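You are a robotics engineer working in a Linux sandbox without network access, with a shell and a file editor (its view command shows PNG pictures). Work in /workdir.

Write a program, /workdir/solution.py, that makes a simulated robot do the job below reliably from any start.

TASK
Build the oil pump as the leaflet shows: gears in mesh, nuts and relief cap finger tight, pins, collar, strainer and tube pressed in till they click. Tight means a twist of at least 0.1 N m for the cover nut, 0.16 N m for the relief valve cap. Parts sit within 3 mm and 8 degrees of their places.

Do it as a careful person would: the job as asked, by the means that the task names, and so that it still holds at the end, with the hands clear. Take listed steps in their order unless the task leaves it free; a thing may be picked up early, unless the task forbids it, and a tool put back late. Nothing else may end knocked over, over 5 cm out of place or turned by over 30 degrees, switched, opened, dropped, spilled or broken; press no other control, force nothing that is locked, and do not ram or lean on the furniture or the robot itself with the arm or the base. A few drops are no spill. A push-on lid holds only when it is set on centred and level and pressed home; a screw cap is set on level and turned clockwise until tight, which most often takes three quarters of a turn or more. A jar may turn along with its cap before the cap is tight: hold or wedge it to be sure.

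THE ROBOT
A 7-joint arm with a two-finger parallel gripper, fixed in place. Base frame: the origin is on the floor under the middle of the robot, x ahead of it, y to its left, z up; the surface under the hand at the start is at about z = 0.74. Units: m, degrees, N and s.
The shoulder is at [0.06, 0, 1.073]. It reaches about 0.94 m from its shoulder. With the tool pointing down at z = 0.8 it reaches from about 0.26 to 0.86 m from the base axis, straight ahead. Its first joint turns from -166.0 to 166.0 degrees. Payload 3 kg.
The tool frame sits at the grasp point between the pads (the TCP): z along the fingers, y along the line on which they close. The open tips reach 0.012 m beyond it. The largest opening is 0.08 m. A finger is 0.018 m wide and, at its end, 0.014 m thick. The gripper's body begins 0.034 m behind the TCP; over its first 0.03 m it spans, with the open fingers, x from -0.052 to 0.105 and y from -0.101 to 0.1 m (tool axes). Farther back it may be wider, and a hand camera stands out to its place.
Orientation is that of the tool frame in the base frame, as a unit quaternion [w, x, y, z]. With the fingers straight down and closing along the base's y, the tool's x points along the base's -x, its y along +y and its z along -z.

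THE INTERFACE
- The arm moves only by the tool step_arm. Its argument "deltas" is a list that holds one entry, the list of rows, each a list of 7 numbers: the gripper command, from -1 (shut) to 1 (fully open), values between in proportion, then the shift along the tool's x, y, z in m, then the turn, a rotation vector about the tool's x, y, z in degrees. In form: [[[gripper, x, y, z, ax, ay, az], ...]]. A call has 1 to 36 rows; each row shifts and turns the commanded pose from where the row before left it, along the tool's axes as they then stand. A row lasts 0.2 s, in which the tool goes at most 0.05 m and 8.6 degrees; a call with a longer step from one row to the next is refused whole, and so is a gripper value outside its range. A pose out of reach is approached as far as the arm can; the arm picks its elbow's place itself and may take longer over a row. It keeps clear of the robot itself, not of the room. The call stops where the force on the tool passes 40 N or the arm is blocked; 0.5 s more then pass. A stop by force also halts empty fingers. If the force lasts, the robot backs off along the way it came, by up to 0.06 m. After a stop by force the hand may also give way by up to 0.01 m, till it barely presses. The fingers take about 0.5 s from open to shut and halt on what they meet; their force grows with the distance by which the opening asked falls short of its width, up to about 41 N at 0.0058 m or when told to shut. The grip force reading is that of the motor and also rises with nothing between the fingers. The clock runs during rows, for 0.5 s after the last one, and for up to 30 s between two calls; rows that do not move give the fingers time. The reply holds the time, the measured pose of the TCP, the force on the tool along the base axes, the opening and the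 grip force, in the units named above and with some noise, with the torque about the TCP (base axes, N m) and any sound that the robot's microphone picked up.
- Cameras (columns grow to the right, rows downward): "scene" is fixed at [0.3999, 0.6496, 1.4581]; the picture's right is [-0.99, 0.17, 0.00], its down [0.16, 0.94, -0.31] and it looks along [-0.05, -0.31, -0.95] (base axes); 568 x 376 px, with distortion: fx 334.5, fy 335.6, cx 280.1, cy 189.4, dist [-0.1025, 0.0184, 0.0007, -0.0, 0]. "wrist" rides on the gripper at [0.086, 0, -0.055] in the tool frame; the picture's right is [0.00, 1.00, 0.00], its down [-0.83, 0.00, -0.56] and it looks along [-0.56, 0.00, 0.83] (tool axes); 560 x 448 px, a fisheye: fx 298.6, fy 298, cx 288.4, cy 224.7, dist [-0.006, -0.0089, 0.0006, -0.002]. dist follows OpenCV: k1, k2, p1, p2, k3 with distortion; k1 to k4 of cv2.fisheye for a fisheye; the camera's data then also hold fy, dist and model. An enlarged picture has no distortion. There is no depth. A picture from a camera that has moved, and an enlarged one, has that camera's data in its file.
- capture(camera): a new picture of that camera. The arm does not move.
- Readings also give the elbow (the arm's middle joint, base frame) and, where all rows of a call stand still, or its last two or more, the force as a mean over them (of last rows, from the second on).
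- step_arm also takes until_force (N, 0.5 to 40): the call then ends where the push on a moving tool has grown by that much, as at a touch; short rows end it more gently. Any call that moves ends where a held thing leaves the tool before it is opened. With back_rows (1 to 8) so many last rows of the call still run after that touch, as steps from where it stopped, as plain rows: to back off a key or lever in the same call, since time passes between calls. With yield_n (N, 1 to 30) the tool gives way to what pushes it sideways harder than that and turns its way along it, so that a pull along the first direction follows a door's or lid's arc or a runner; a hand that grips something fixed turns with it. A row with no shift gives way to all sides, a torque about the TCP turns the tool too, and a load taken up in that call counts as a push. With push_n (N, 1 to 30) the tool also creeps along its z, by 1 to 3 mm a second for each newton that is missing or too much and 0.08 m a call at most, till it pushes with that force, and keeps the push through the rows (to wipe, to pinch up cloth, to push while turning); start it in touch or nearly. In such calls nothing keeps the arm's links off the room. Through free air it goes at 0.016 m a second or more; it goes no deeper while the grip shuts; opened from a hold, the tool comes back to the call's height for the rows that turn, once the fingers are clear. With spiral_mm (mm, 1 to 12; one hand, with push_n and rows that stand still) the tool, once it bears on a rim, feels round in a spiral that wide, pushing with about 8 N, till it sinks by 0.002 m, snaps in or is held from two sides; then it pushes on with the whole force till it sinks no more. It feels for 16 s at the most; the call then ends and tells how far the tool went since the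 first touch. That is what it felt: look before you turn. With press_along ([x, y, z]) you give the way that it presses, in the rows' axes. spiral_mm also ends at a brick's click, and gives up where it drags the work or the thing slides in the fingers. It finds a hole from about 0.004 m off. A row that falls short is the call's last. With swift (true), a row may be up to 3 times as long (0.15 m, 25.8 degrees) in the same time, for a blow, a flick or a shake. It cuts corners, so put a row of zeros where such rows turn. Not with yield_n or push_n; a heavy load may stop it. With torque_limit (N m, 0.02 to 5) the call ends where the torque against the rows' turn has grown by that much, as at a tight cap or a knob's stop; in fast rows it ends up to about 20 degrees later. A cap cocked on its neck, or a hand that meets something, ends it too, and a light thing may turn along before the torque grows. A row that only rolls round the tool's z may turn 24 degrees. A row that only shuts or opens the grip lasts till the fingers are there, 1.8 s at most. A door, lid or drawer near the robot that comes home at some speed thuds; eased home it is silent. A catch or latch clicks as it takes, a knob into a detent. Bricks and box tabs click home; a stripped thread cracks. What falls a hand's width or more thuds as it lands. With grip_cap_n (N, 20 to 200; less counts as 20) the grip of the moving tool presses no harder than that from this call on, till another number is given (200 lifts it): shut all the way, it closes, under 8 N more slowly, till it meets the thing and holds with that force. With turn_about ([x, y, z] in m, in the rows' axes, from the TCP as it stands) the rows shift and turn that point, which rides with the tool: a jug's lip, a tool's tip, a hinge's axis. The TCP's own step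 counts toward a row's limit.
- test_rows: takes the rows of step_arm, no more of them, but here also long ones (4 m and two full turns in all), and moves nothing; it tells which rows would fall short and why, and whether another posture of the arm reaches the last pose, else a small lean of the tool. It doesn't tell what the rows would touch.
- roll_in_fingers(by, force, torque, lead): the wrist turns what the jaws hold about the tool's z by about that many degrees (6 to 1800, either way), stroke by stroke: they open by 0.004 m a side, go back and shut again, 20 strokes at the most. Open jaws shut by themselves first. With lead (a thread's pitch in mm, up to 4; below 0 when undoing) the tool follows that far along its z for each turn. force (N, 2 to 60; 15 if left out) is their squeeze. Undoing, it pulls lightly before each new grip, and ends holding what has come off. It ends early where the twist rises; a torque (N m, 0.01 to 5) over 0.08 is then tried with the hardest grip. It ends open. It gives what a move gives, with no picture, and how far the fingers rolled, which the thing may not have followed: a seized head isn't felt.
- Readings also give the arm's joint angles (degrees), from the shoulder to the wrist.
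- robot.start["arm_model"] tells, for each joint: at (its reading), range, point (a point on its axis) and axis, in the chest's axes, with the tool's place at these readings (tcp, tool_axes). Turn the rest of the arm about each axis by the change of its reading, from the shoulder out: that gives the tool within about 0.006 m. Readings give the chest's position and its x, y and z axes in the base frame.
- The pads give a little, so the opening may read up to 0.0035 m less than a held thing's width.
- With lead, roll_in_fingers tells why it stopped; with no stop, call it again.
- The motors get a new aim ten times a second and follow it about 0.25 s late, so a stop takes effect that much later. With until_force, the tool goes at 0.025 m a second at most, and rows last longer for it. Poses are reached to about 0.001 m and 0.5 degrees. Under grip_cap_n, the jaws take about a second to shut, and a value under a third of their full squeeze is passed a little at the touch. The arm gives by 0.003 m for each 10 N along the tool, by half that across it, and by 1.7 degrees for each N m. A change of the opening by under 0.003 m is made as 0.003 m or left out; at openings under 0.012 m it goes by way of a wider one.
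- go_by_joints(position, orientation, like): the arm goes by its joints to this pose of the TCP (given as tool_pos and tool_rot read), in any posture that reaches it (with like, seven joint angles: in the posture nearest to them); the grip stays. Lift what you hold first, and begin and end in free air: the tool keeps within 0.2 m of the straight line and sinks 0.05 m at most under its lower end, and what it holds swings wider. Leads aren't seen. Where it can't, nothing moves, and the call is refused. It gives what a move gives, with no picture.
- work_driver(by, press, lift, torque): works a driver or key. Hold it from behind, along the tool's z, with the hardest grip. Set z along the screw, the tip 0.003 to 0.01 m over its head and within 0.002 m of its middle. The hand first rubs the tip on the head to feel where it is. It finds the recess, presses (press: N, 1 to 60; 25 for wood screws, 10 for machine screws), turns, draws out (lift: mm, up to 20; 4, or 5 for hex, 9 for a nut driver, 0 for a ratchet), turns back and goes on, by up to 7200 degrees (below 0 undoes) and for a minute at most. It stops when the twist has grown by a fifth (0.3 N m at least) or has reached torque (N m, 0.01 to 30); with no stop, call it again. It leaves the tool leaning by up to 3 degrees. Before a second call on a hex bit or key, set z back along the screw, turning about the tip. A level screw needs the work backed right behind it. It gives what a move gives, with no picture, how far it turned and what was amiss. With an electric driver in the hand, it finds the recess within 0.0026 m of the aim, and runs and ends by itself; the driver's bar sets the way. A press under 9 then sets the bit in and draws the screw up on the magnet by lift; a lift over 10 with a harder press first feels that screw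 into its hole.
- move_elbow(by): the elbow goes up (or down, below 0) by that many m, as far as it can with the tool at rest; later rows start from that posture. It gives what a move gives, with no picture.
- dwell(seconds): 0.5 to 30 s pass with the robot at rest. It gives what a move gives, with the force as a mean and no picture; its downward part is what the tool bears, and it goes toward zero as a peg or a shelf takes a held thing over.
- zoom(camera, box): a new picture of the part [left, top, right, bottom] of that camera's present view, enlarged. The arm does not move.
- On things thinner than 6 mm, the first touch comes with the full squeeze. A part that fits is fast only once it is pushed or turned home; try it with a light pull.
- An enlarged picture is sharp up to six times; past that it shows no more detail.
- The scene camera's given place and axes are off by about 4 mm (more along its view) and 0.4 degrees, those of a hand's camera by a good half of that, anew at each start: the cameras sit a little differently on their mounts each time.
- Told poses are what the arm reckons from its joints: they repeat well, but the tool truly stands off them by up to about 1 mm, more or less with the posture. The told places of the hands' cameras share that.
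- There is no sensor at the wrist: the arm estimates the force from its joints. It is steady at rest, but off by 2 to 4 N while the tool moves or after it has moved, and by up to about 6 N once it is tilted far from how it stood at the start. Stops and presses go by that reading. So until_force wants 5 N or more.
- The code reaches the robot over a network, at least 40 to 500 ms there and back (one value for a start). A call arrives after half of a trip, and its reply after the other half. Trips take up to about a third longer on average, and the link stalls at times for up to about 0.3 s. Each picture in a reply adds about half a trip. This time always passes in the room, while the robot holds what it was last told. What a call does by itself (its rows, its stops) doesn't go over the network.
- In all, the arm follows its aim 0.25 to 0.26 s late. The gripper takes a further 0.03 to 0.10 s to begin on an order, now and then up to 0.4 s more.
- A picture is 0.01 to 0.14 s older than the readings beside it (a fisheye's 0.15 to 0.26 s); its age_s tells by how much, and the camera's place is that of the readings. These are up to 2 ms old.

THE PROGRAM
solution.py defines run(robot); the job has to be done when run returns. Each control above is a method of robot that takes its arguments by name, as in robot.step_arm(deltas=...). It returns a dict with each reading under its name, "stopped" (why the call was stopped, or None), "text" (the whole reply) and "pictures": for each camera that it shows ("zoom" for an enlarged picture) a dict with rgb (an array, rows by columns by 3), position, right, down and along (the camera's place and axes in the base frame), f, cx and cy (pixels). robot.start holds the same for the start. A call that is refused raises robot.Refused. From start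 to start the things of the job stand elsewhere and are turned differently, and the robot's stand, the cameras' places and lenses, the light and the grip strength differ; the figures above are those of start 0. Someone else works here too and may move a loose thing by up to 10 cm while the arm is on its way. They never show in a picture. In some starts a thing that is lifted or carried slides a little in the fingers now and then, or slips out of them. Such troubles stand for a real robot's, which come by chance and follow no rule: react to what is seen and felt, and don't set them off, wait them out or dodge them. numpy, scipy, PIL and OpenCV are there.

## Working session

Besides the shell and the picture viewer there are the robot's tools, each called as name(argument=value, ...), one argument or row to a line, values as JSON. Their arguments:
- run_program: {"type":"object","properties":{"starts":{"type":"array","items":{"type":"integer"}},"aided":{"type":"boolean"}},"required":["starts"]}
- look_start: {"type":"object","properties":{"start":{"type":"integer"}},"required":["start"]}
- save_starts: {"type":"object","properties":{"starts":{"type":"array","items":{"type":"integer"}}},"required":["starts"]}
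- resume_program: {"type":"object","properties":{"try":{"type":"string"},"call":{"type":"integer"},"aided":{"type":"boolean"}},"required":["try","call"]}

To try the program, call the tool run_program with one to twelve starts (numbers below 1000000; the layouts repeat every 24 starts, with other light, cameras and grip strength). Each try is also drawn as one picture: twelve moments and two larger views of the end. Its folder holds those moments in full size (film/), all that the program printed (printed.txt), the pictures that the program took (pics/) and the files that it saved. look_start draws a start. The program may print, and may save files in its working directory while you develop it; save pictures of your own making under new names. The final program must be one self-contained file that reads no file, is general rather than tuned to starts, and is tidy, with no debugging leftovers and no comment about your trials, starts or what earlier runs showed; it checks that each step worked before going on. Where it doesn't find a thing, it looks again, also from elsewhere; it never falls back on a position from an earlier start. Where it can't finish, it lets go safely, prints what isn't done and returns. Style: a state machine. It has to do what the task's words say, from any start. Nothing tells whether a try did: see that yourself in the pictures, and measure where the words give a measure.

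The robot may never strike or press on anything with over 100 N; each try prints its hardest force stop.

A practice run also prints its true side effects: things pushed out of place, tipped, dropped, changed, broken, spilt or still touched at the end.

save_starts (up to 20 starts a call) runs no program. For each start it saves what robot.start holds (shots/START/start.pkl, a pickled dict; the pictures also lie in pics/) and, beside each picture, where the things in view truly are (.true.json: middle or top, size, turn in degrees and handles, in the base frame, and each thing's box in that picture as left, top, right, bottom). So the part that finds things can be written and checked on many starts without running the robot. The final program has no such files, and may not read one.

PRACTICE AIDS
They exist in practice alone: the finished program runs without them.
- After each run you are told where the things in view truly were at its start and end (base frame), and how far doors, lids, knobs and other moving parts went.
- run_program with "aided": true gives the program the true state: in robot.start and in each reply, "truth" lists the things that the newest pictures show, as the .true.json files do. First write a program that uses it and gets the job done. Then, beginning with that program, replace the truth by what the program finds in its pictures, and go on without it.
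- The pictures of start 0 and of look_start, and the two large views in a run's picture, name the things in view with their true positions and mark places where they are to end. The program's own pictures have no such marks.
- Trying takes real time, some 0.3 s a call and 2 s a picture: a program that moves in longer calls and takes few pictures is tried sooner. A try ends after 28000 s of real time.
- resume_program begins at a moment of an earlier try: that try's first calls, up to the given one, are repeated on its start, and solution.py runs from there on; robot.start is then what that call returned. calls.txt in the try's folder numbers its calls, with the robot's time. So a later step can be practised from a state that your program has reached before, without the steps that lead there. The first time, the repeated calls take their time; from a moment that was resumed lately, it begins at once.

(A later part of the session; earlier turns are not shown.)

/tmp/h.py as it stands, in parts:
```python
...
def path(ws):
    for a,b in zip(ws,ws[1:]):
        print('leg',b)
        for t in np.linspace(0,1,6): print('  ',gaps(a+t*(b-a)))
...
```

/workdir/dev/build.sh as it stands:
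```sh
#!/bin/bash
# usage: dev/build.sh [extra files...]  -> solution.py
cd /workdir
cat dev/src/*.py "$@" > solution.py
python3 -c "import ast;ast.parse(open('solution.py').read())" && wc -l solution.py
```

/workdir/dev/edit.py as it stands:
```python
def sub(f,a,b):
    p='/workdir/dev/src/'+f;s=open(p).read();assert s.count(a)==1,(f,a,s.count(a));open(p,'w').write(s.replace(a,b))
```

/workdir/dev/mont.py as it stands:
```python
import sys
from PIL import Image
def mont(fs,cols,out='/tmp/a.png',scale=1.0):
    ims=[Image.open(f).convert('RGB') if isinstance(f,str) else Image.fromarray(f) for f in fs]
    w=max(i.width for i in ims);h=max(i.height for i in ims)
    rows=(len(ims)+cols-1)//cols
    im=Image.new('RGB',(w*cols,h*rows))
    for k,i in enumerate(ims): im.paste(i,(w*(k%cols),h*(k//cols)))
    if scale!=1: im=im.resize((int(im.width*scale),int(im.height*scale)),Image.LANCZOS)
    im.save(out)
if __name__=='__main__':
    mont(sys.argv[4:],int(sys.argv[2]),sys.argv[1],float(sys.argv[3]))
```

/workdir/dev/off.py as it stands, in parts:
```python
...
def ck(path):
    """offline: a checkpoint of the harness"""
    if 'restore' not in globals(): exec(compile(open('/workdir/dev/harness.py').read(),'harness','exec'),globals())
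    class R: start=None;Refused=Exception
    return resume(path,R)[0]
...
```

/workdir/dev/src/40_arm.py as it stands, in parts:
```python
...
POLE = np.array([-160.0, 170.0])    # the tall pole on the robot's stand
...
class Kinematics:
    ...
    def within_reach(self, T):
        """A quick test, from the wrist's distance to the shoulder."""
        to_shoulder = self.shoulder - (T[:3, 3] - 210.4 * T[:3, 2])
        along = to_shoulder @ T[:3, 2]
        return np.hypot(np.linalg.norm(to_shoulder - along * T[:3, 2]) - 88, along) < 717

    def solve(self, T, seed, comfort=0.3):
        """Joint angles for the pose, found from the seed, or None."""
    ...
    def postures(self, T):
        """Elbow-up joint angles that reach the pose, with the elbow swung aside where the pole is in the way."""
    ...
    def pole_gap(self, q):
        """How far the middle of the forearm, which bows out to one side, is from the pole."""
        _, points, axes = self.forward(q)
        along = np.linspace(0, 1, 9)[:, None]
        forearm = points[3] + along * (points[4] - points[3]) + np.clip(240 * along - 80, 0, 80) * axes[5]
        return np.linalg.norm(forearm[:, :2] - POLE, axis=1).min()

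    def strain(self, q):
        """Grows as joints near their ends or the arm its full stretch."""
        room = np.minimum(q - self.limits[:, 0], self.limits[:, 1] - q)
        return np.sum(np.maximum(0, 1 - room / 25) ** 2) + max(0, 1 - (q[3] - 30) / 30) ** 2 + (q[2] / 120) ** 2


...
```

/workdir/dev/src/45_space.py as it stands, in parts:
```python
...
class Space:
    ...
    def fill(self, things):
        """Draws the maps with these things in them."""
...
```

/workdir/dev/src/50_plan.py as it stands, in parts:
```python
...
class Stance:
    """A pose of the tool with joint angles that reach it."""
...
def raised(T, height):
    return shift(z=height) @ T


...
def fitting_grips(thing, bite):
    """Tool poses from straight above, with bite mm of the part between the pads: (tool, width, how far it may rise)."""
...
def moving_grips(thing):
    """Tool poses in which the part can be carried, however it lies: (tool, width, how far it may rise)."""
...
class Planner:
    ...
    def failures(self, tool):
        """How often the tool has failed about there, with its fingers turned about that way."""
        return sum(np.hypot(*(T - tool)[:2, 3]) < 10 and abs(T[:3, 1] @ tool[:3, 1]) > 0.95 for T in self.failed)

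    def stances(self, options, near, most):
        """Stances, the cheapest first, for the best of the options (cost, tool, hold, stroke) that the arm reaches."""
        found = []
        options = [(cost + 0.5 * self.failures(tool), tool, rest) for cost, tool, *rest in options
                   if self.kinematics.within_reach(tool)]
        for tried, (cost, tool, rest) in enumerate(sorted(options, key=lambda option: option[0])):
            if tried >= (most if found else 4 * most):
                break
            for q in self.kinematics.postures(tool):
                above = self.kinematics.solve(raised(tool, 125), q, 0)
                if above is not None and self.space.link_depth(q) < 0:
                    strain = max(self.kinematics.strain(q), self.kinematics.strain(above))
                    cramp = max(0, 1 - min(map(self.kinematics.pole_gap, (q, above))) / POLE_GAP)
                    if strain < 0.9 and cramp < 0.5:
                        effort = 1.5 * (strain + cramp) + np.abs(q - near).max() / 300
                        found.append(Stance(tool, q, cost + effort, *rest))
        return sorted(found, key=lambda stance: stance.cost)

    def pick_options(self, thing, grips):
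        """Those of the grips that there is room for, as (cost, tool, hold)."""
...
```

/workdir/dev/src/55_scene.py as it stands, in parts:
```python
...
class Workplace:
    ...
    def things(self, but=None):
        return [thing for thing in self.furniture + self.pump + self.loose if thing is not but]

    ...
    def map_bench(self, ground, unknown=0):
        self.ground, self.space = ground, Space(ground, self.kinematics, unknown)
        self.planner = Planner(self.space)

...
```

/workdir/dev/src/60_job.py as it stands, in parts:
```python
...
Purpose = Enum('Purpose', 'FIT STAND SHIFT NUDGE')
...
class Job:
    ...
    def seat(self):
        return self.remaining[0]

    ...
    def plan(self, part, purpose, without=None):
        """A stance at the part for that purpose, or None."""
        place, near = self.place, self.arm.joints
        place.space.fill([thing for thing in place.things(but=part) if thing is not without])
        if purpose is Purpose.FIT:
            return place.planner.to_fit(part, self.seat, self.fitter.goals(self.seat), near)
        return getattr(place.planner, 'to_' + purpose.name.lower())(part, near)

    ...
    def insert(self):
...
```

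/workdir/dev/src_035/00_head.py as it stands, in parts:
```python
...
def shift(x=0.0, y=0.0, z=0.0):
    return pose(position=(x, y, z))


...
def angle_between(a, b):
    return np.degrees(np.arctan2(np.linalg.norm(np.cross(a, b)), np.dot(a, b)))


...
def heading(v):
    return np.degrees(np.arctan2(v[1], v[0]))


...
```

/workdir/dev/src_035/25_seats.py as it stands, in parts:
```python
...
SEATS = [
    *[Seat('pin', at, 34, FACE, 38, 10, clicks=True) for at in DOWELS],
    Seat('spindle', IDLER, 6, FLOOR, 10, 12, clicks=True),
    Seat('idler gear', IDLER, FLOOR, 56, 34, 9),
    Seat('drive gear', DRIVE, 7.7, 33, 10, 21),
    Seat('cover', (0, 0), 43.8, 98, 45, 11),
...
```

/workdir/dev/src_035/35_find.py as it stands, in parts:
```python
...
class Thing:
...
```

```bash
cd /workdir; ls runs/044_start44/*.pkl; cat > /tmp/t_dg.py <<'EOF'
import sys
sys.path.insert(0,'/workdir/dev')
from off import *
job=ck(sorted(glob.glob('/workdir/runs/044_start44/ck_*_s4.pkl'))[0])
pl=job.place;pl.map_bench(pl.ground);K=pl.kinematics
print(K.limits.T)
t=[p for p in pl.loose if p.name=='drive gear'][0]
pl.space.fill(pl.things(but=t));P=pl.planner
def show(opts):
    for cost,tool,hold in sorted(opts,key=lambda o:o[0])[:400:9]:
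        for q in K.postures(tool):
            a=K.solve(raised(tool,125),q,0)
            print(f'{cost:.2f} tilt {angle_between(tool[:3,2],-Z):.0f} toward {heading(tool[:3,2]):.0f} x {heading(tool[:3,0]):.0f} z {tool[2,3]:.0f}',q.round(),f'gap {K.pole_gap(q):.0f} strain {K.strain(q):.2f}', a is not None and f'above {a.round()} gap {K.pole_gap(a):.0f} strain {K.strain(a):.2f}')
o=P.pick_options(t,fitting_grips(t,job.seat.bite));print('fit',len(o));show(o)
print(len(P.stances(o,job.arm.joints,12)))
o=P.pick_options(t,moving_grips(t));print('move',len(o));show(o)
for s in P.stances(o,job.arm.joints,16)[:8]: print(f'{s.cost:.2f}',s.joints.round(),angle_between(s.tool[:3,2],-Z).round())
EOF
python /tmp/t_dg.py | cut -c1-230
```

```text
runs/044_start44/ck_0068_s0.pkl
runs/044_start44/ck_0155_s1.pkl
runs/044_start44/ck_0225_s2.pkl
runs/044_start44/ck_0299_s3.pkl
runs/044_start44/ck_0325_s4.pkl
[[-164.  -99. -164.    6. -164.  -33. -209.]
 [ 164.   99.  164.  174.  164.  179.  119.]]
fit 24
0.00 tilt 0 toward 0 x 115 z 802 [  77.   13.   32.  157.  -29.   13. -159.] gap 86 strain 0.18 above [  67.  -22.   52.  158.   28.   39. -200.] gap 6 strain 0.72
0.00 tilt 0 toward 0 x -110 z 802 [ 77.  13.  32. 157. -29.  13.  66.] gap 86 strain 0.18 above [ 67. -22.  53. 158.  28.  39.  25.] gap 5 strain 0.31
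0.00 tilt 0 toward 0 x 25 z 802 [ 77.  13.  32. 157. -29.  13. -69.] gap 86 strain 0.18 above [  67.  -22.   53.  158.   28.   39. -110.] gap 5 strain 0.31
0
move 226
0.00 tilt 0 toward 25 x -65 z 808 [ 62.  14.  45. 157. -38.  16.  27.] gap 97 strain 0.24 above [ 63. -25.  57. 157.  32.  42. -23.] gap 8 strain 0.33
0.01 tilt 0 toward 55 x -35 z 808 [ 62.  14.  45. 157. -38.  16.  -3.] gap 97 strain 0.24 above [ 63. -25.  57. 157.  32.  42. -53.] gap 8 strain 0.33
0.01 tilt 0 toward 130 x -140 z 808 [ 65.  13.  42. 157. -35.  15. 100.] gap 93 strain 0.29 above [ 63. -26.  57. 157.  33.  42.  51.] gap 8 strain 0.33
0.21 tilt 12 toward -80 x 100 z 810 [  57.   18.   52.  151.  -23.   32. -150.] gap 100 strain 0.19 above [  51.  -21.   64.  149.   26.   56. -186.] gap 9 strain 0.30
0.21 tilt 12 toward 130 x -50 z 810 [ 92.  11.  23. 165.   6.  -6. -23.] gap 48 strain 0.45 above [ 93. -21.  27. 165.  29.  24. -37.] gap 27 strain 0.47
0.21 tilt 12 toward 145 x 145 z 810 [  75.   12.   31.  164.  -24.   -4. -197.] gap 89 strain 0.69 above [ -21.   28.  126.  164.  -33.   27. -190.] gap 104 strain 1.52
0.21 tilt 12 toward -140 x -140 z 810 [ 69.  12.  42. 157.  10.  19.  60.] gap 86 strain 0.22 above [ 55. -24.  59. 154.  42.  52.  40.] gap 24 strain 0.27
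0.22 tilt 12 toward 56 x 55 z 810 [121.   9. -10. 158. -53.  10. -73.] gap 101 strain 0.13 above [ 117.  -17.   -0.  162.  -21.   31. -101.] gap 44 strain 0.27
0.33 tilt 19 toward -65 x 115 z 811 [  77.   16.   36.  146.  -15.   41. -169.] gap 89 strain 0.09 above [  66.   -9.   49.  145.    7.   60. -186.] gap 38 strain 0.17
0.34 tilt 19 toward -155 x 25 z 811 [ 106.    9.    8.  154.   48.   24. -137.] gap 104 strain 0.05 above [ 109.  -14.    0.  157.   29.   43. -118.] gap 83 strain 0.09
0.41 tilt 24 toward -50 x -50 z 811 [ 80.  18.  35. 142. -22.  49.   4.] gap 87 strain 0.08 above [ 72.  -4.  46. 142.  -3.  65. -12.] gap 38 strain 0.15
0.42 tilt 24 toward -19 x -20 z 811 [ 68.  21.  50. 144. -43.  51.  -6.] gap 80 strain 0.17 above [ 53. -16.  69. 146.  -1.  58. -41.] gap 21 strain 0.33
0.42 tilt 24 toward 11 x 10 z 811 [ 68.  18.  51. 149. -58.  45. -21.] gap 73 strain 0.18 above [ 65. -21.  60. 153.  -6.  47. -64.] gap 22 strain 0.28
0.44 tilt 25 toward -140 x 40 z 811 [ 103.   11.    7.  151.   41.   35. -148.] gap 125 strain 0.01 above [ 104.  -10.    3.  151.   30.   53. -135.] gap 101 strain 0.01
0.53 tilt 31 toward -65 x 115 z 811 [ 115.   18.    0.  137.   -0.   56. -180.] gap 95 strain 0.00 above [ 115.    2.    0.  136.   -0.   73. -180.] gap 72 strain 0.00
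0.54 tilt 31 toward -155 x 25 z 811 [  99.   11.    9.  151.   56.   36. -149.] gap 146 strain 0.01 above [ 100.  -11.    5.  154.   42.   52. -131.] gap 117 strain 0.04
0.58 tilt 34 toward -50 x -50 z 811 [101.  20.  17. 135. -15.  60.  -1.] gap 90 strain 0.02 above [ 98.   3.  21. 134.  -8.  76.  -7.] gap 60 strain 0.03
0.59 tilt 34 toward -19 x -20 z 811 [ 72.  27.  49. 138. -45.  65.  -2.] gap 80 strain 0.17 above [ 57.  -1.  67. 140. -20.  70. -25.] gap 20 strain 0.31
0.59 tilt 34 toward 11 x 10 z 811 [ 74.  22.  49. 145. -61.  57. -16.] gap 57 strain 0.17 above [ 63. -16.  65. 150. -20.  54. -51.] gap 25 strain 0.29
0.76 tilt 44 toward -95 x -95 z 811 [105.  24.   3. 130.  16.  68.  11.] gap 161 strain 0.00 above [104.   8.   3. 130.  15.  84.  15.] gap 139 strain 0.00
0.76 tilt 44 toward -125 x -125 z 811 [ 97.  20.   6. 138.  34.  60.  20.] gap 183 strain 0.00 above [ 96.   2.   5. 139.  31.  75.  28.] gap 159 strain 0.00
0.76 tilt 44 toward 175 x 176 z 811 [ 91.  11.  13. 155.  93.  39.  21.] gap 180 strain 0.07 above [ 90. -16.  13. 162.  74.  47.  48.] gap 146 strain 0.27
0.76 tilt 44 toward 26 x 25 z 811 [ 79.  24.  50. 146. -73.  66. -16.] gap 39 strain 0.17 above [ 68. -16.  64. 152. -36.  53. -49.] gap 24 strain 0.30
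2.23 [ 115.   10.   -0.  165.   -1.   -7. -180.] 12.0
```

```bash
cd /workdir; grep -c REFUSED runs/0[23]*/log.txt | awk -F: '$2>3' | head -40; grep -h "robot's body" runs/0[23]*/log.txt | cut -c1-220 | head -20; diff <(sed -n '/def stances/,/return sorted/p' dev/src_035/50_plan.py) <(sed -n '/def stances/,/return sorted/p' dev/src/50_plan.py)
```

```text
runs/037_start44/log.txt:962
runs/037_start68/log.txt:8
runs/039_start44/log.txt:7
   [4 t6.4] step_arm 7 {} p [-217.3  396.1 1264.3] F [-0.8  0.3 -0.1] M [ 0.22 -0.2  -0.06] w 80.0 g 0  {'out of reach, approached as far as the arm can': "row 2 (row 2: the arm would meet the robot's body; short by 0.02
   [5 t8.6] step_arm 9 {} p [-219.   499.7 1072.7] F [ 0.2 -0.2  0.3] M [ 0.09 -0.13  0.28] w 80.0 g 0  {'out of reach, approached as far as the arm can': "row 8 (row 8: the arm would meet the robot's body; short by 0.01
   [9 t13.0] step_arm 6 {} p [-193.2  400.9 1251.4] F [-0.1 -0.9 -0.1] M [0.31 0.11 0.08] w 80.0 g 0  {'out of reach, approached as far as the arm can': "row 5 (row 5: the arm would meet the robot's body; short by 0.009 
   [10 t13.9] step_arm 3 {} p [-191.3  400.7 1252. ] F [-0.7 -0.4 -0.6] M [ 0.2  -0.22 -0.12] w 80.0 g 0  {'out of reach, approached as far as the arm can': "row 1 (row 1: the arm would meet the robot's body; short by 0.
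   [11 t16.2] step_arm 9 {} p [ -89.8  497.3 1130.4] F [-0.8 -0.3  0.6] M [ 0.29 -0.27  0.08] w 80.0 g 0  {'out of reach, approached as far as the arm can': "row 7 (row 7: the arm would meet the robot's body; short by 0.
   [15 t20.8] step_arm 5 {} p [-160.9  411.  1260.3] F [ 0.   0.9 -0.3] M [0.07 0.1  0.12] w 80.0 g 0  {'out of reach, approached as far as the arm can': "row 4 (row 4: the arm would meet the robot's body; short by 0.022
   [16 t21.7] step_arm 1 {} p [-161.1  411.1 1260.2] F [ 0.   1.1 -0.1] M [0.04 0.09 0.11] w 80.0 g 0  {'out of reach, approached as far as the arm can': "row 1 (row 1: the arm would meet the robot's body; short by 0.028
   [17 t24.1] step_arm 11 {} p [ -36.2  472.9 1203.9] F [-1.2  0.2  0.4] M [-0.01 -0.25  0.19] w 80.0 g 0  {'out of reach, approached as far as the arm can': "row 6 (row 6: the arm would meet the robot's body; short by 0
   [21 t31.8] step_arm 3 {} p [-256.   275.1 1213.2] F [-2.1  0.  -0.3] M [ 0.15 -0.13 -0.14] w 80.0 g 0  {'out of reach, approached as far as the arm can': "row 3 (row 3: the arm would meet the robot's body; short by 0.
   [23 t34.6] step_arm 8 {} p [-273.3  242.3 1172.7] F [-1.1 -0.2  0.7] M [ 0.01  0.   -0.18] w 80.0 g 0  {'out of reach, approached as far as the arm can': "row 3 (row 3: the arm would meet the robot's body; short by 0.
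   [33 t52.6] step_arm 4 {} p [ -24.2  461.1 1145. ] F [-1.2 -0.5  0. ] M [ 0.19  0.02 -0.09] w 80.0 g 0  {'out of reach, approached as far as the arm can': "row 2 (row 2: the arm would meet the robot's body; short by 0.
   [34 t53.4] step_arm 3 {} p [ -23.7  461.4 1144.7] F [ 0.  -0.2  1. ] M [0.1  0.09 0.05] w 80.0 g 0  {'out of reach, approached as far as the arm can': "row 1 (row 1: the arm would meet the robot's body; short by 0.026
   [36 t55.3] step_arm 9 {} p [  -5.7  433.9 1161.7] F [-1.   0.2  1.2] M [ 0.14 -0.03  0.09] w 80.0 g 0  {'out of reach, approached as far as the arm can': "row 1 (row 1: the arm would meet the robot's body; short by 0.
   [39 t58.4] step_arm 10 {} p [ -82.2  436.6 1284.8] F [ 0.   0.5 -0.6] M [ 0.2   0.04 -0.01] w 80.0 g 0  {'out of reach, approached as far as the arm can': "row 6 (row 6: the arm would meet the robot's body; short by 0
   [40 t59.2] step_arm 4 {} p [ -82.2  436.5 1284.7] F [-0.2  0.5  0.9] M [-0.04  0.18 -0.05] w 80.0 g 0  {'out of reach, approached as far as the arm can': "row 1 (row 1: the arm would meet the robot's body; short by 0.
   [41 t60.1] step_arm 3 {} p [ -82.2  436.5 1284.7] F [-0.2  0.7  1. ] M [-0.05  0.17 -0.06] w 80.0 g 0  {'out of reach, approached as far as the arm can': "row 1 (row 1: the arm would meet the robot's body; short by 0.
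   [42 t61.3] step_arm 5 {} p [ -48.2  457.4 1268.5] F [-1.1  0.4  0.7] M [ 0.18  0.   -0.04] w 80.0 g 0  {'out of reach, approached as far as the arm can': "row 3 (row 3: the arm would meet the robot's body; short by 0.
   [43 t62.5] step_arm 5 {} p [ -72.4  433.6 1285.3] F [ 0.9 -0.2 -0.3] M [ 0.31  0.16 -0.01] w 80.0 g 0  {'out of reach, approached as far as the arm can': "row 2 (row 2: the arm would meet the robot's body; short by 0.
   [44 t63.5] step_arm 6 {} p [ -50.2  454.1 1290.8] F [-2.1 -1.3  0.2] M [ 0.24 -0.42  0.02] w 80.0 g 0  {'out of reach, approached as far as the arm can': "row 2 (row 2: the arm would meet the robot's body; short by 0.
   [46 t66.8] step_arm 12 {} p [  45.4  575.9 1198.5] F [ 0.6 -0.8  0.1] M [0.18 0.09 0.18] w 80.0 g 0  {'out of reach, approached as far as the arm can': "row 7 (row 7: the arm would meet the robot's body; short by 0.00
2c2
<         """Stances, the cheapest first, for the best of the options (cost, tool, hold) that the arm reaches."""
---
>         """Stances, the cheapest first, for the best of the options (cost, tool, hold, stroke) that the arm reaches."""
4c4
<         options = [(cost + 0.5 * self.failures(tool), tool, hold) for cost, tool, hold in options
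---
>         options = [(cost + 0.5 * self.failures(tool), tool, rest) for cost, tool, *rest in options
6c6
<         for tried, (cost, tool, hold) in enumerate(sorted(options, key=lambda option: option[0])):
---
>         for tried, (cost, tool, rest) in enumerate(sorted(options, key=lambda option: option[0])):
13,14c13,16
<                     if strain < 0.9:
<                         found.append(Stance(tool, q, cost + 1.5 * strain + np.abs(q - near).max() / 300, hold))
---
>                     cramp = max(0, 1 - min(map(self.kinematics.pole_gap, (q, above))) / POLE_GAP)
>                     if strain < 0.9 and cramp < 0.5:
>                         effort = 1.5 * (strain + cramp) + np.abs(q - near).max() / 300
>                         found.append(Stance(tool, q, cost + effort, *rest))
```

```bash
cd /workdir; python - <<'EOF'
import sys;sys.path.insert(0,'/workdir/dev')
from edit import sub
sub('50_plan.py','''        found = []
        options = [(cost + 0.5 * self.failures(tool), tool, rest) for cost, tool, *rest in options
                   if self.kinematics.within_reach(tool)]
        for tried, (cost, tool, rest) in enumerate(sorted(options, key=lambda option: option[0])):
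            if tried >= (most if found else 4 * most):
                break
            for q''','''        found, tried = [], 0
        options = [(cost + 0.5 * self.failures(tool), tool, rest) for cost, tool, *rest in options
                   if self.kinematics.within_reach(tool)]
        for cost, tool, rest in sorted(options, key=lambda option: option[0]):
            if tried >= (most if found else 4 * most):
                break
            cramp = 0
            for q''')
sub('50_plan.py','''                    if strain < 0.9 and cramp < 0.5:
                        effort = 1.5 * (strain + cramp) + np.abs(q - near).max() / 300
                        found.append(Stance(tool, q, cost + effort, *rest))
''','''                    if strain < 0.9 and cramp < 0.3:
                        effort = 1.5 * strain + 3 * cramp + np.abs(q - near).max() / 300
                        found.append(Stance(tool, q, cost + effort, *rest))
            tried += 0.1 if cramp else 1    # near the pole it is worth trying many more
''')
EOF
cat >> /tmp/t_dg.py <<'EOF'
for name in('drive gear','spindle','idler gear'):
    job=ck('/workdir/runs/044_start44/ck_0225_s2.pkl');pl=job.place;pl.map_bench(pl.ground)
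    pl.fitted=[Thing(s.name,shift(*s.at,s.home)) for s in SEATS[:[s.name for s in SEATS].index(name)]]
    t=[p for p in pl.loose if p.name==name][0]
    for pu in(Purpose.FIT,Purpose.STAND,Purpose.SHIFT):
        t0=time.time();s=job.plan(t,pu)
        print('PLAN',name,pu.name,s and (s.joints.round(),f'tilt {angle_between(s.tool[:3,2],-Z):.0f} gap {K.pole_gap(s.joints):.0f} {K.pole_gap(K.solve(raised(s.tool,125),s.joints,0)):.0f}'),f'{time.time()-t0:.1f}s')
EOF
python /tmp/t_dg.py | tail -17| cut -c1-230
```

```text
0.59 tilt 34 toward -19 x -20 z 811 [ 72.  27.  49. 138. -45.  65.  -2.] gap 80 strain 0.17 above [ 57.  -1.  67. 140. -20.  70. -25.] gap 20 strain 0.31
0.59 tilt 34 toward 11 x 10 z 811 [ 74.  22.  49. 145. -61.  57. -16.] gap 57 strain 0.17 above [ 63. -16.  65. 150. -20.  54. -51.] gap 25 strain 0.29
0.76 tilt 44 toward -95 x -95 z 811 [105.  24.   3. 130.  16.  68.  11.] gap 161 strain 0.00 above [104.   8.   3. 130.  15.  84.  15.] gap 139 strain 0.00
0.76 tilt 44 toward -125 x -125 z 811 [ 97.  20.   6. 138.  34.  60.  20.] gap 183 strain 0.00 above [ 96.   2.   5. 139.  31.  75.  28.] gap 159 strain 0.00
0.76 tilt 44 toward 175 x 176 z 811 [ 91.  11.  13. 155.  93.  39.  21.] gap 180 strain 0.07 above [ 90. -16.  13. 162.  74.  47.  48.] gap 146 strain 0.27
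0.76 tilt 44 toward 26 x 25 z 811 [ 79.  24.  50. 146. -73.  66. -16.] gap 39 strain 0.17 above [ 68. -16.  64. 152. -36.  53. -49.] gap 24 strain 0.30
1.88 [136.  11. -28. 162. -43.  -6.  52.] 12.0
2.10 [ 136.   11.  -28.  162.  -43.   -6. -128.] 12.0
PLAN drive gear FIT None 0.2s
PLAN drive gear STAND (array([ 136.,   11.,  -28.,  162.,  -43.,   -6., -128.]), 'tilt 12 gap 107 63') 0.6s
PLAN drive gear SHIFT (array([ 136.,   11.,  -28.,  162.,  -43.,   -6., -128.]), 'tilt 12 gap 107 63') 0.6s
PLAN spindle FIT None 0.1s
PLAN spindle STAND (array([ 116.,   32.,    5.,  126.,   16.,   29., -133.]), 'tilt 12 gap 113 90') 0.3s
PLAN spindle SHIFT (array([ 116.,   32.,    6.,  127.,   16.,   28., -133.]), 'tilt 12 gap 110 84') 0.4s
PLAN idler gear FIT (array([115.,  49.,   0.,  92.,   0.,  39., -85.]), 'tilt 0 gap 136 129') 0.1s
PLAN idler gear STAND (array([115.,  49.,   0.,  92.,   0.,  39., -85.]), 'tilt 0 gap 137 129') 0.1s
PLAN idler gear SHIFT (array([115.,  49.,   0.,  92.,   0.,  39., -85.]), 'tilt 0 gap 137 129') 0.1s
```

```bash
cd /workdir; python - <<'EOF'
import sys;sys.path.insert(0,'/workdir/dev')
from edit import sub
sub('50_plan.py','''            cramp = 0
            for q''','''            tried += 0.06 if np.linalg.norm(tool[:2, 3] - POLE) < 300 else 1    # few will do near the pole
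            for q''')
sub('50_plan.py','''            tried += 0.1 if cramp else 1    # near the pole it is worth trying many more
''','')
EOF
python /tmp/t_dg.py | tail -17| cut -c1-230; sed -n '/def stances/,/return sorted/p' dev/src/50_plan.py
```

```text
0.53 [107.  13.   4. 146.  22.  42.  21.] 24.0
0.53 [105.  12.   5. 148.  31.  38.  27.] 24.0
0.58 [103.  11.   7. 151.  41.  34.  33.] 24.0
0.64 [109.  14.   3. 144.  14.  44.  14.] 24.0
0.69 [103.  17.   4. 140.  24.  53.  18.] 34.0
0.69 [107.  18.   3. 137.  15.  57.  13.] 34.0
0.70 [103.  10.   9. 153.  52.  29.  37.] 24.0
0.70 [111.  19.   1. 135.   7.  59.   6.] 34.0
PLAN drive gear FIT None 0.2s
PLAN drive gear STAND (array([ 106.,   10.,    6.,  153.,   38.,   29., -143.]), 'tilt 19 gap 102 86') 1.6s
PLAN drive gear SHIFT (array([ 106.,   10.,    6.,  153.,   38.,   29., -143.]), 'tilt 19 gap 102 86') 1.5s
PLAN spindle FIT None 0.1s
PLAN spindle STAND (array([ 116.,   32.,    5.,  126.,   16.,   29., -133.]), 'tilt 12 gap 113 90') 0.3s
PLAN spindle SHIFT (array([ 116.,   32.,    6.,  127.,   16.,   28., -133.]), 'tilt 12 gap 110 84') 1.0s
PLAN idler gear FIT (array([115.,  49.,   0.,  92.,   0.,  39., -85.]), 'tilt 0 gap 136 129') 0.1s
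PLAN idler gear STAND (array([115.,  49.,   0.,  92.,   0.,  39., -85.]), 'tilt 0 gap 137 129') 0.1s
PLAN idler gear SHIFT (array([115.,  49.,   0.,  92.,   0.,  39., -85.]), 'tilt 0 gap 137 129') 0.1s
    def stances(self, options, near, most):
        """Stances, the cheapest first, for the best of the options (cost, tool, hold, stroke) that the arm reaches."""
        found, tried = [], 0
        options = [(cost + 0.5 * self.failures(tool), tool, rest) for cost, tool, *rest in options
                   if self.kinematics.within_reach(tool)]
        for cost, tool, rest in sorted(options, key=lambda option: option[0]):
            if tried >= (most if found else 4 * most):
                break
            tried += 0.06 if np.linalg.norm(tool[:2, 3] - POLE) < 300 else 1    # few will do near the pole
            for q in self.kinematics.postures(tool):
                above = self.kinematics.solve(raised(tool, 125), q, 0)
                if above is not None and self.space.link_depth(q) < 0:
                    strain = max(self.kinematics.strain(q), self.kinematics.strain(above))
                    cramp = max(0, 1 - min(map(self.kinematics.pole_gap, (q, above))) / POLE_GAP)
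                    if strain < 0.9 and cramp < 0.3:
                        effort = 1.5 * strain + 3 * cramp + np.abs(q - near).max() / 300
                        found.append(Stance(tool, q, cost + effort, *rest))
        return sorted(found, key=lambda stance: stance.cost)
```

```bash
cd /workdir; dev/build.sh; awk 'length>120' solution.py; python -m pyflakes solution.py 2>&1 | head; grep -nEi "\b(trial|run 0|start [0-9]|debug|todo|truth|pickle|open\()" solution.py; python - <<'EOF'
import ast,re,collections
src=open('/workdir/solution.py').read();t=ast.parse(src)
names=collections.Counter(re.findall(r'[A-Za-z_]\w*',src))
for n in ast.walk(t):
    if isinstance(n,(ast.FunctionDef,ast.ClassDef)) and names[n.name]<2: print('unused?',n.name)
for n in t.body:
    if isinstance(n,ast.Assign):
        for x in ast.walk(n.targets[0]):
            if isinstance(x,ast.Name) and names[x.id]<2: print('unused const',x.id)
EOF
cat dev/src/00_head.py dev/src/25_seats.py dev/src/58_fit.py
```

```text
2694 solution.py
python3.13: No module named pyflakes
unused? to_nudge
unused? choose
unused? approach
unused? align
unused? check
unused? recover
unused? finish
"""Builds the gear oil pump of the leaflet. Lengths are in mm, angles in degrees, forces in N."""
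import copy
import itertools
from collections import Counter
from dataclasses import dataclass, field
from enum import Enum
from functools import cached_property, lru_cache

import cv2
import numpy as np
from scipy.ndimage import binary_erosion
from scipy.optimize import linear_sum_assignment
from scipy.spatial.transform import Rotation

# ---------------------------------------------------------------- poses (4 x 4 matrices)

X, Y, Z = np.eye(3)


def unit(v):
    return v / np.maximum(np.linalg.norm(v, axis=-1, keepdims=True), 1e-12)


def pose(rotation=np.eye(3), position=(0, 0, 0)):
    T = np.eye(4)
    T[:3, :3], T[:3, 3] = rotation, position
    return T


def shift(x=0.0, y=0.0, z=0.0):
    return pose(position=(x, y, z))


def turn(axis, degrees):
    return pose(cv2.Rodrigues(np.radians(degrees) * np.asarray(axis, float))[0])


def inverse(T):
    return pose(T[:3, :3].T, -T[:3, :3].T @ T[:3, 3])


def apply(T, points):
    return np.asarray(points, float) @ T[:3, :3].T + T[:3, 3]


def rotation_vector(R):
    return Rotation.from_matrix(R[:3, :3]).as_rotvec(degrees=True)


def angle_between(a, b):
    return np.degrees(np.arctan2(np.linalg.norm(np.cross(a, b)), np.dot(a, b)))


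def swing(a, b):
    """The smallest rotation that takes direction a to direction b."""
    axis = np.cross(a, b)
    if np.linalg.norm(axis) < 1e-9:
        axis = np.cross(a, X if abs(a[0]) < 0.9 else Y)
    return turn(unit(axis), angle_between(a, b))


def about(point, rotation):
    return shift(*point) @ rotation @ shift(*-np.asarray(point))


def wrap(angle, period=360.0):
    return (angle + period / 2) % period - period / 2


def heading(v):
    return np.degrees(np.arctan2(v[1], v[0]))


def level(degrees):
    return np.array([np.cos(np.radians(degrees)), np.sin(np.radians(degrees)), 0.0])


@dataclass
class Thread:
    pitch: float
    torque: float   # in N m, with a margin over what counts as tight
    grip: float     # height of the TCP over the part's foot while it is turned


@dataclass
class Seat:
    """A step of the leaflet: the part, and where and how it goes in. Heights are its origin's in the body's frame."""
    name: str
    at: tuple
    home: float
    entry: float    # where it first meets its hole or its stud
    held_to: float  # how far down it has to be brought, at the least, before the hand may let go
    bite: float     # how much of it the pads take
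    clicks: bool = False
    thread: Thread = None
    hidden: bool = False
    slack: float = 1.5  # by how much its reckoned height may miss held_to

    @property
    def spare(self):
        return self.held_to - self.home

    @property
    def drops_in(self):
        return not (self.clicks or self.thread)

    @property
    def highest(self):
        """The greatest measured height at which the part counts as home."""
        return self.home + (4 if KINDS[self.name].ragged else 2)


SEATS = [
    *[Seat('pin', at, 34, FACE, 38, 10, clicks=True) for at in DOWELS],
    Seat('spindle', IDLER, 6, FLOOR, 10, 12, clicks=True),
    Seat('idler gear', IDLER, FLOOR, 56, 34, 9),
    Seat('drive gear', DRIVE, 7.7, 33, 10, 21),
    Seat('cover', (0, 0), 43.8, 98, 45, 11),
    *[Seat('nut', at, 53.8, STUD_TOP, 60.5, 9, thread=Thread(1.25, 0.15, 15), slack=3.5) for at in STUDS],
    Seat('plunger', RELIEF, 14, NECK_TOP, 50, 10, hidden=True),
    Seat('spring', RELIEF, 36, NECK_TOP, 48, 11),
    Seat('cap', RELIEF, 48, 66, 53.3, 14, thread=Thread(1.5, 0.25, 21)),
    Seat('sprocket', DRIVE, 71.2, 98, 74, 9.5),
    Seat('collar', DRIVE, 88, 98, 90, 9, clicks=True),
    Seat('tube', OUTLET, 28, FACE, 31, 18, clicks=True),
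    Seat('strainer', INLET, 28, FACE, 31, 14, clicks=True),
]


# ---------------------------------------------------------------- fitting parts

FINGERTIPS = 12.0   # how far they reach beyond the TCP
FIRM = 33.0         # a push that takes any press fit home


class Fitter:
    """Brings the held part onto its seat, makes it fast, and measures where it sits."""

    def __init__(self, place):
        self.place, self.arm = place, place.arm

    def fitted(self, name):
        return next(part for part in self.place.fitted if part.name == name)

    def goals(self, seat):
        """The poses in which the part may end, as (cost, pose)."""
        if seat.name == 'drive gear':
            yaws = 18 - heading(self.fitted('idler gear').pose[:3, 0]) + np.arange(0, 360, 36)
        elif seat.name == 'sprocket':
            yaws = heading(self.fitted('drive gear').pose[:3, 0]) + np.arange(0, 360, 90)
        else:
            yaws = [0] if seat.name == 'cover' else range(0, 360, 15)
        return [(0, self.place.body.pose @ shift(*seat.at, seat.home) @ turn(Z, yaw)) for yaw in yaws]

    def hover(self, seat, gap):
        """Holds the part that far over its seat's entry; tells whether it can be fitted as it is held."""
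        place = self.place
        place.space.fill(place.things())
        for stance in place.planner.places(place.hold, self.goals(seat), self.arm.joints, seat.spare)[:1]:
            place.hover(stance, seat.entry + gap - self.height(stance.tool))
            return True
        return False

    def height(self, tool=None):
        """The held part's height in the body's frame."""
        tool = self.arm.tool if tool is None else tool
        return (inverse(self.place.body.pose) @ tool @ self.place.hold.pose)[2, 3]

    def find_square(self):
        """Measures how the square of the drive shaft is turned."""
        place, shaft, square = self.place, self.fitted('drive gear'), SHAPES['square']
        T = place.body.pose @ shaft.pose
        view = place.snap(apply(T, square.centre), 50)
        hiders = place.hiders(view, but='drive gear')
        poses = nearby(T, T[:3, 3], (1, 1, 0, 0, 0, 45), (0.5, 0.5, 1, 1, 1, 2))
        T = poses[search(square, poses, [view], 0.3, lambda _: hiders).argmax()]
        T = fit(square, T, [view], (1, 0.6, 0.4), (1, 1, 1, 0.01, 0.01, 10), occluders=lambda _: hiders)
        shaft.pose = pose((inverse(place.body.pose) @ T)[:3, :3], shaft.pose[:3, 3])

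    def insert(self, seat):
        """Lowers the held part as far as the fingers can follow it; gives its height then."""
        place, arm, hold = self.place, self.arm, self.place.hold
        now = arm.tool @ hold.pose
        goal = min((T for _, T in self.goals(seat)), key=lambda T: np.linalg.norm(rotation_vector(T @ inverse(now))))
        home = goal @ inverse(hold.pose)
        lowest = np.clip(place.space.rise(home, hold.width + 6), -1.5, seat.spare)
        if seat.thread:
            lowest = seat.spare - 2

        def lower():
            arm.move(raised(arm.aim, min(self.height(home) + lowest - self.height(arm.aim), 0)), 2, until_force=6)

        expect(arm.move(raised(home, seat.entry + 4 - seat.home), 8, rest=1, until_force=8),
               f'the {seat.name} met something over its seat')
        lower()
        for remedy in (lambda: arm.feel_for_hole(20 if seat.clicks else 8), self.wiggle):
            if self.height() > seat.held_to + seat.slack:
                remedy()
                lower()
        arm.move(arm.tool)
        if self.height() > seat.held_to + seat.slack:
            arm.move(raised(arm.aim, seat.entry + 12 - self.height()), 4)
            raise Trouble(f'the {seat.name} does not go onto its seat')
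        return self.height()

    def wiggle(self):
        """Twists the held part to and fro under a light push."""
        axis, pushed = (self.arm.tool @ self.place.hold.pose)[:3, 3], raised(self.arm.tool, -2)
        angles = 10 * np.sin(np.radians(np.arange(0, 361, 20)))
        self.arm.follow([about(axis, turn(Z, angle)) @ pushed for angle in angles])

    def over(self, seat, height):
        """The tool straight down on the seat's axis, turned as it is now."""
        attitude = tool_down(heading(self.arm.aim[:3, 0]))
        return pose(attitude[:3, :3], apply(self.place.body.pose, [*seat.at, height]))

    def press(self, seat, height):
        """Presses on the part with the shut fingertips, harder and harder, till it clicks."""
        arm, clicks = self.arm, self.arm.clicks
        touch = self.over(seat, height + SHAPES[seat.name].high[2] + FINGERTIPS)
        arm.move(raised(touch, 15))
        arm.set_opening(0)
        arm.move(raised(touch, 6), rest=2)
        idle = arm.force[2]
        arm.move(raised(touch, -3), 2, until_force=6)
        for _ in range(16):
            lack = FIRM - (arm.force[2] - max(min(idle, 2), -2))
            if arm.clicks > clicks or lack < 1 or not arm.move(raised(arm.aim, -np.clip(lack / 4, 0.8, 3)), rest=1):
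                break
        arm.move(raised(touch, 4), 8)
        arm.move(raised(touch, 25))
        arm.set_opening(50)

    def screw(self, seat, height):
        """Turns the nut or cap down from that height; tells whether it came up tight twice running."""
        arm, thread = self.arm, seat.thread
        arm.set_opening(1.16 * BANDS[seat.name][0].width + 6)
        grip = self.over(seat, height + thread.grip)
        arm.move(raised(grip, max(arm.aim[2, 3] - grip[2, 3], 0)))
        expect(arm.move(grip, 4, until_force=8), f'the fingers met something beside the {seat.name}')
        left, stops = 360 * (height - seat.home) / thread.pitch + 540, 0
        while left > 0 and stops < 2:
            squeeze = 60 if stops or height < seat.home + 1 else 18
            rolled, resisted = arm.roll(200 if stops else np.clip(left, 200, 1800), squeeze, thread)
            left, stops = left - max(rolled, 120), stops + 1 if resisted else 0
        arm.move(raised(arm.aim, 40), 12)
        return stops == 2

    def measure(self, seat, view):
        """The part on its seat's axis, in the body's frame, with how well the view bears it out as its quality."""
        place, shape, period = self.place, SHAPES[seat.name], KINDS[seat.name].period % 360
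        hiders, found = place.hiders(view), []

        def fitted(T, freedom):
            return fit(shape, T, [view], (1.2, 0.8, 0.5), freedom, occluders=lambda _: hiders)

        def support(T):
            return edge_support(shape, T, [view], lambda _: hiders)

        for height in np.arange(seat.held_to - 4 if seat.hidden else seat.home, seat.entry + 4, 7):
            T = place.body.pose @ shift(*seat.at, height)
            poses = nearby(T, T[:3, 3], (0, 0, 4, 0, 0, period / 2), (1, 1, 0.7, 1, 1, 30 / shape.radius))
            T = poses[search(shape, poses, [view], 0.4, lambda _: hiders).argmax()]
            found.append(fitted(T, (0.2, 0.2, 3, 0.01, 0.01, 10)))
        T = max(found, key=support)
        askew = fitted(T, (1, 1, 0.3, 2, 2, 10))
        return Thing(seat.name, inverse(place.body.pose) @ T, max(support(T), support(askew)))

    def examine(self, seat):
        """Measures the part on its seat, from further sides as long as it doesn't show plainly at home."""
        place, shape = self.place, SHAPES[seat.name]
        centre, size = apply(place.body.pose @ shift(*seat.at, seat.home), shape.centre), 2.2 * shape.radius + 40
        further = place.looks_round(centre, 190 + shape.radius, size, () if seat.hidden else (70, -70), (60,))
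        found = []
        for view in itertools.chain([place.snap(centre, size)], further):
            found.append(self.measure(seat, view))
            if found[-1].quality > 0.6 and found[-1].pose[2, 3] < seat.highest:
                return found[-1]
        return max(found, key=lambda part: part.quality)
```

```bash
cd /workdir; rm -rf dev/src_045; cp -r dev/src dev/src_045; dev/build.sh; md5sum solution.py; python -c "import ast;ast.parse(open('solution.py').read())"
```

```text
2694 solution.py
a771dffdda11d9c1b716b185f00aa180  solution.py
```

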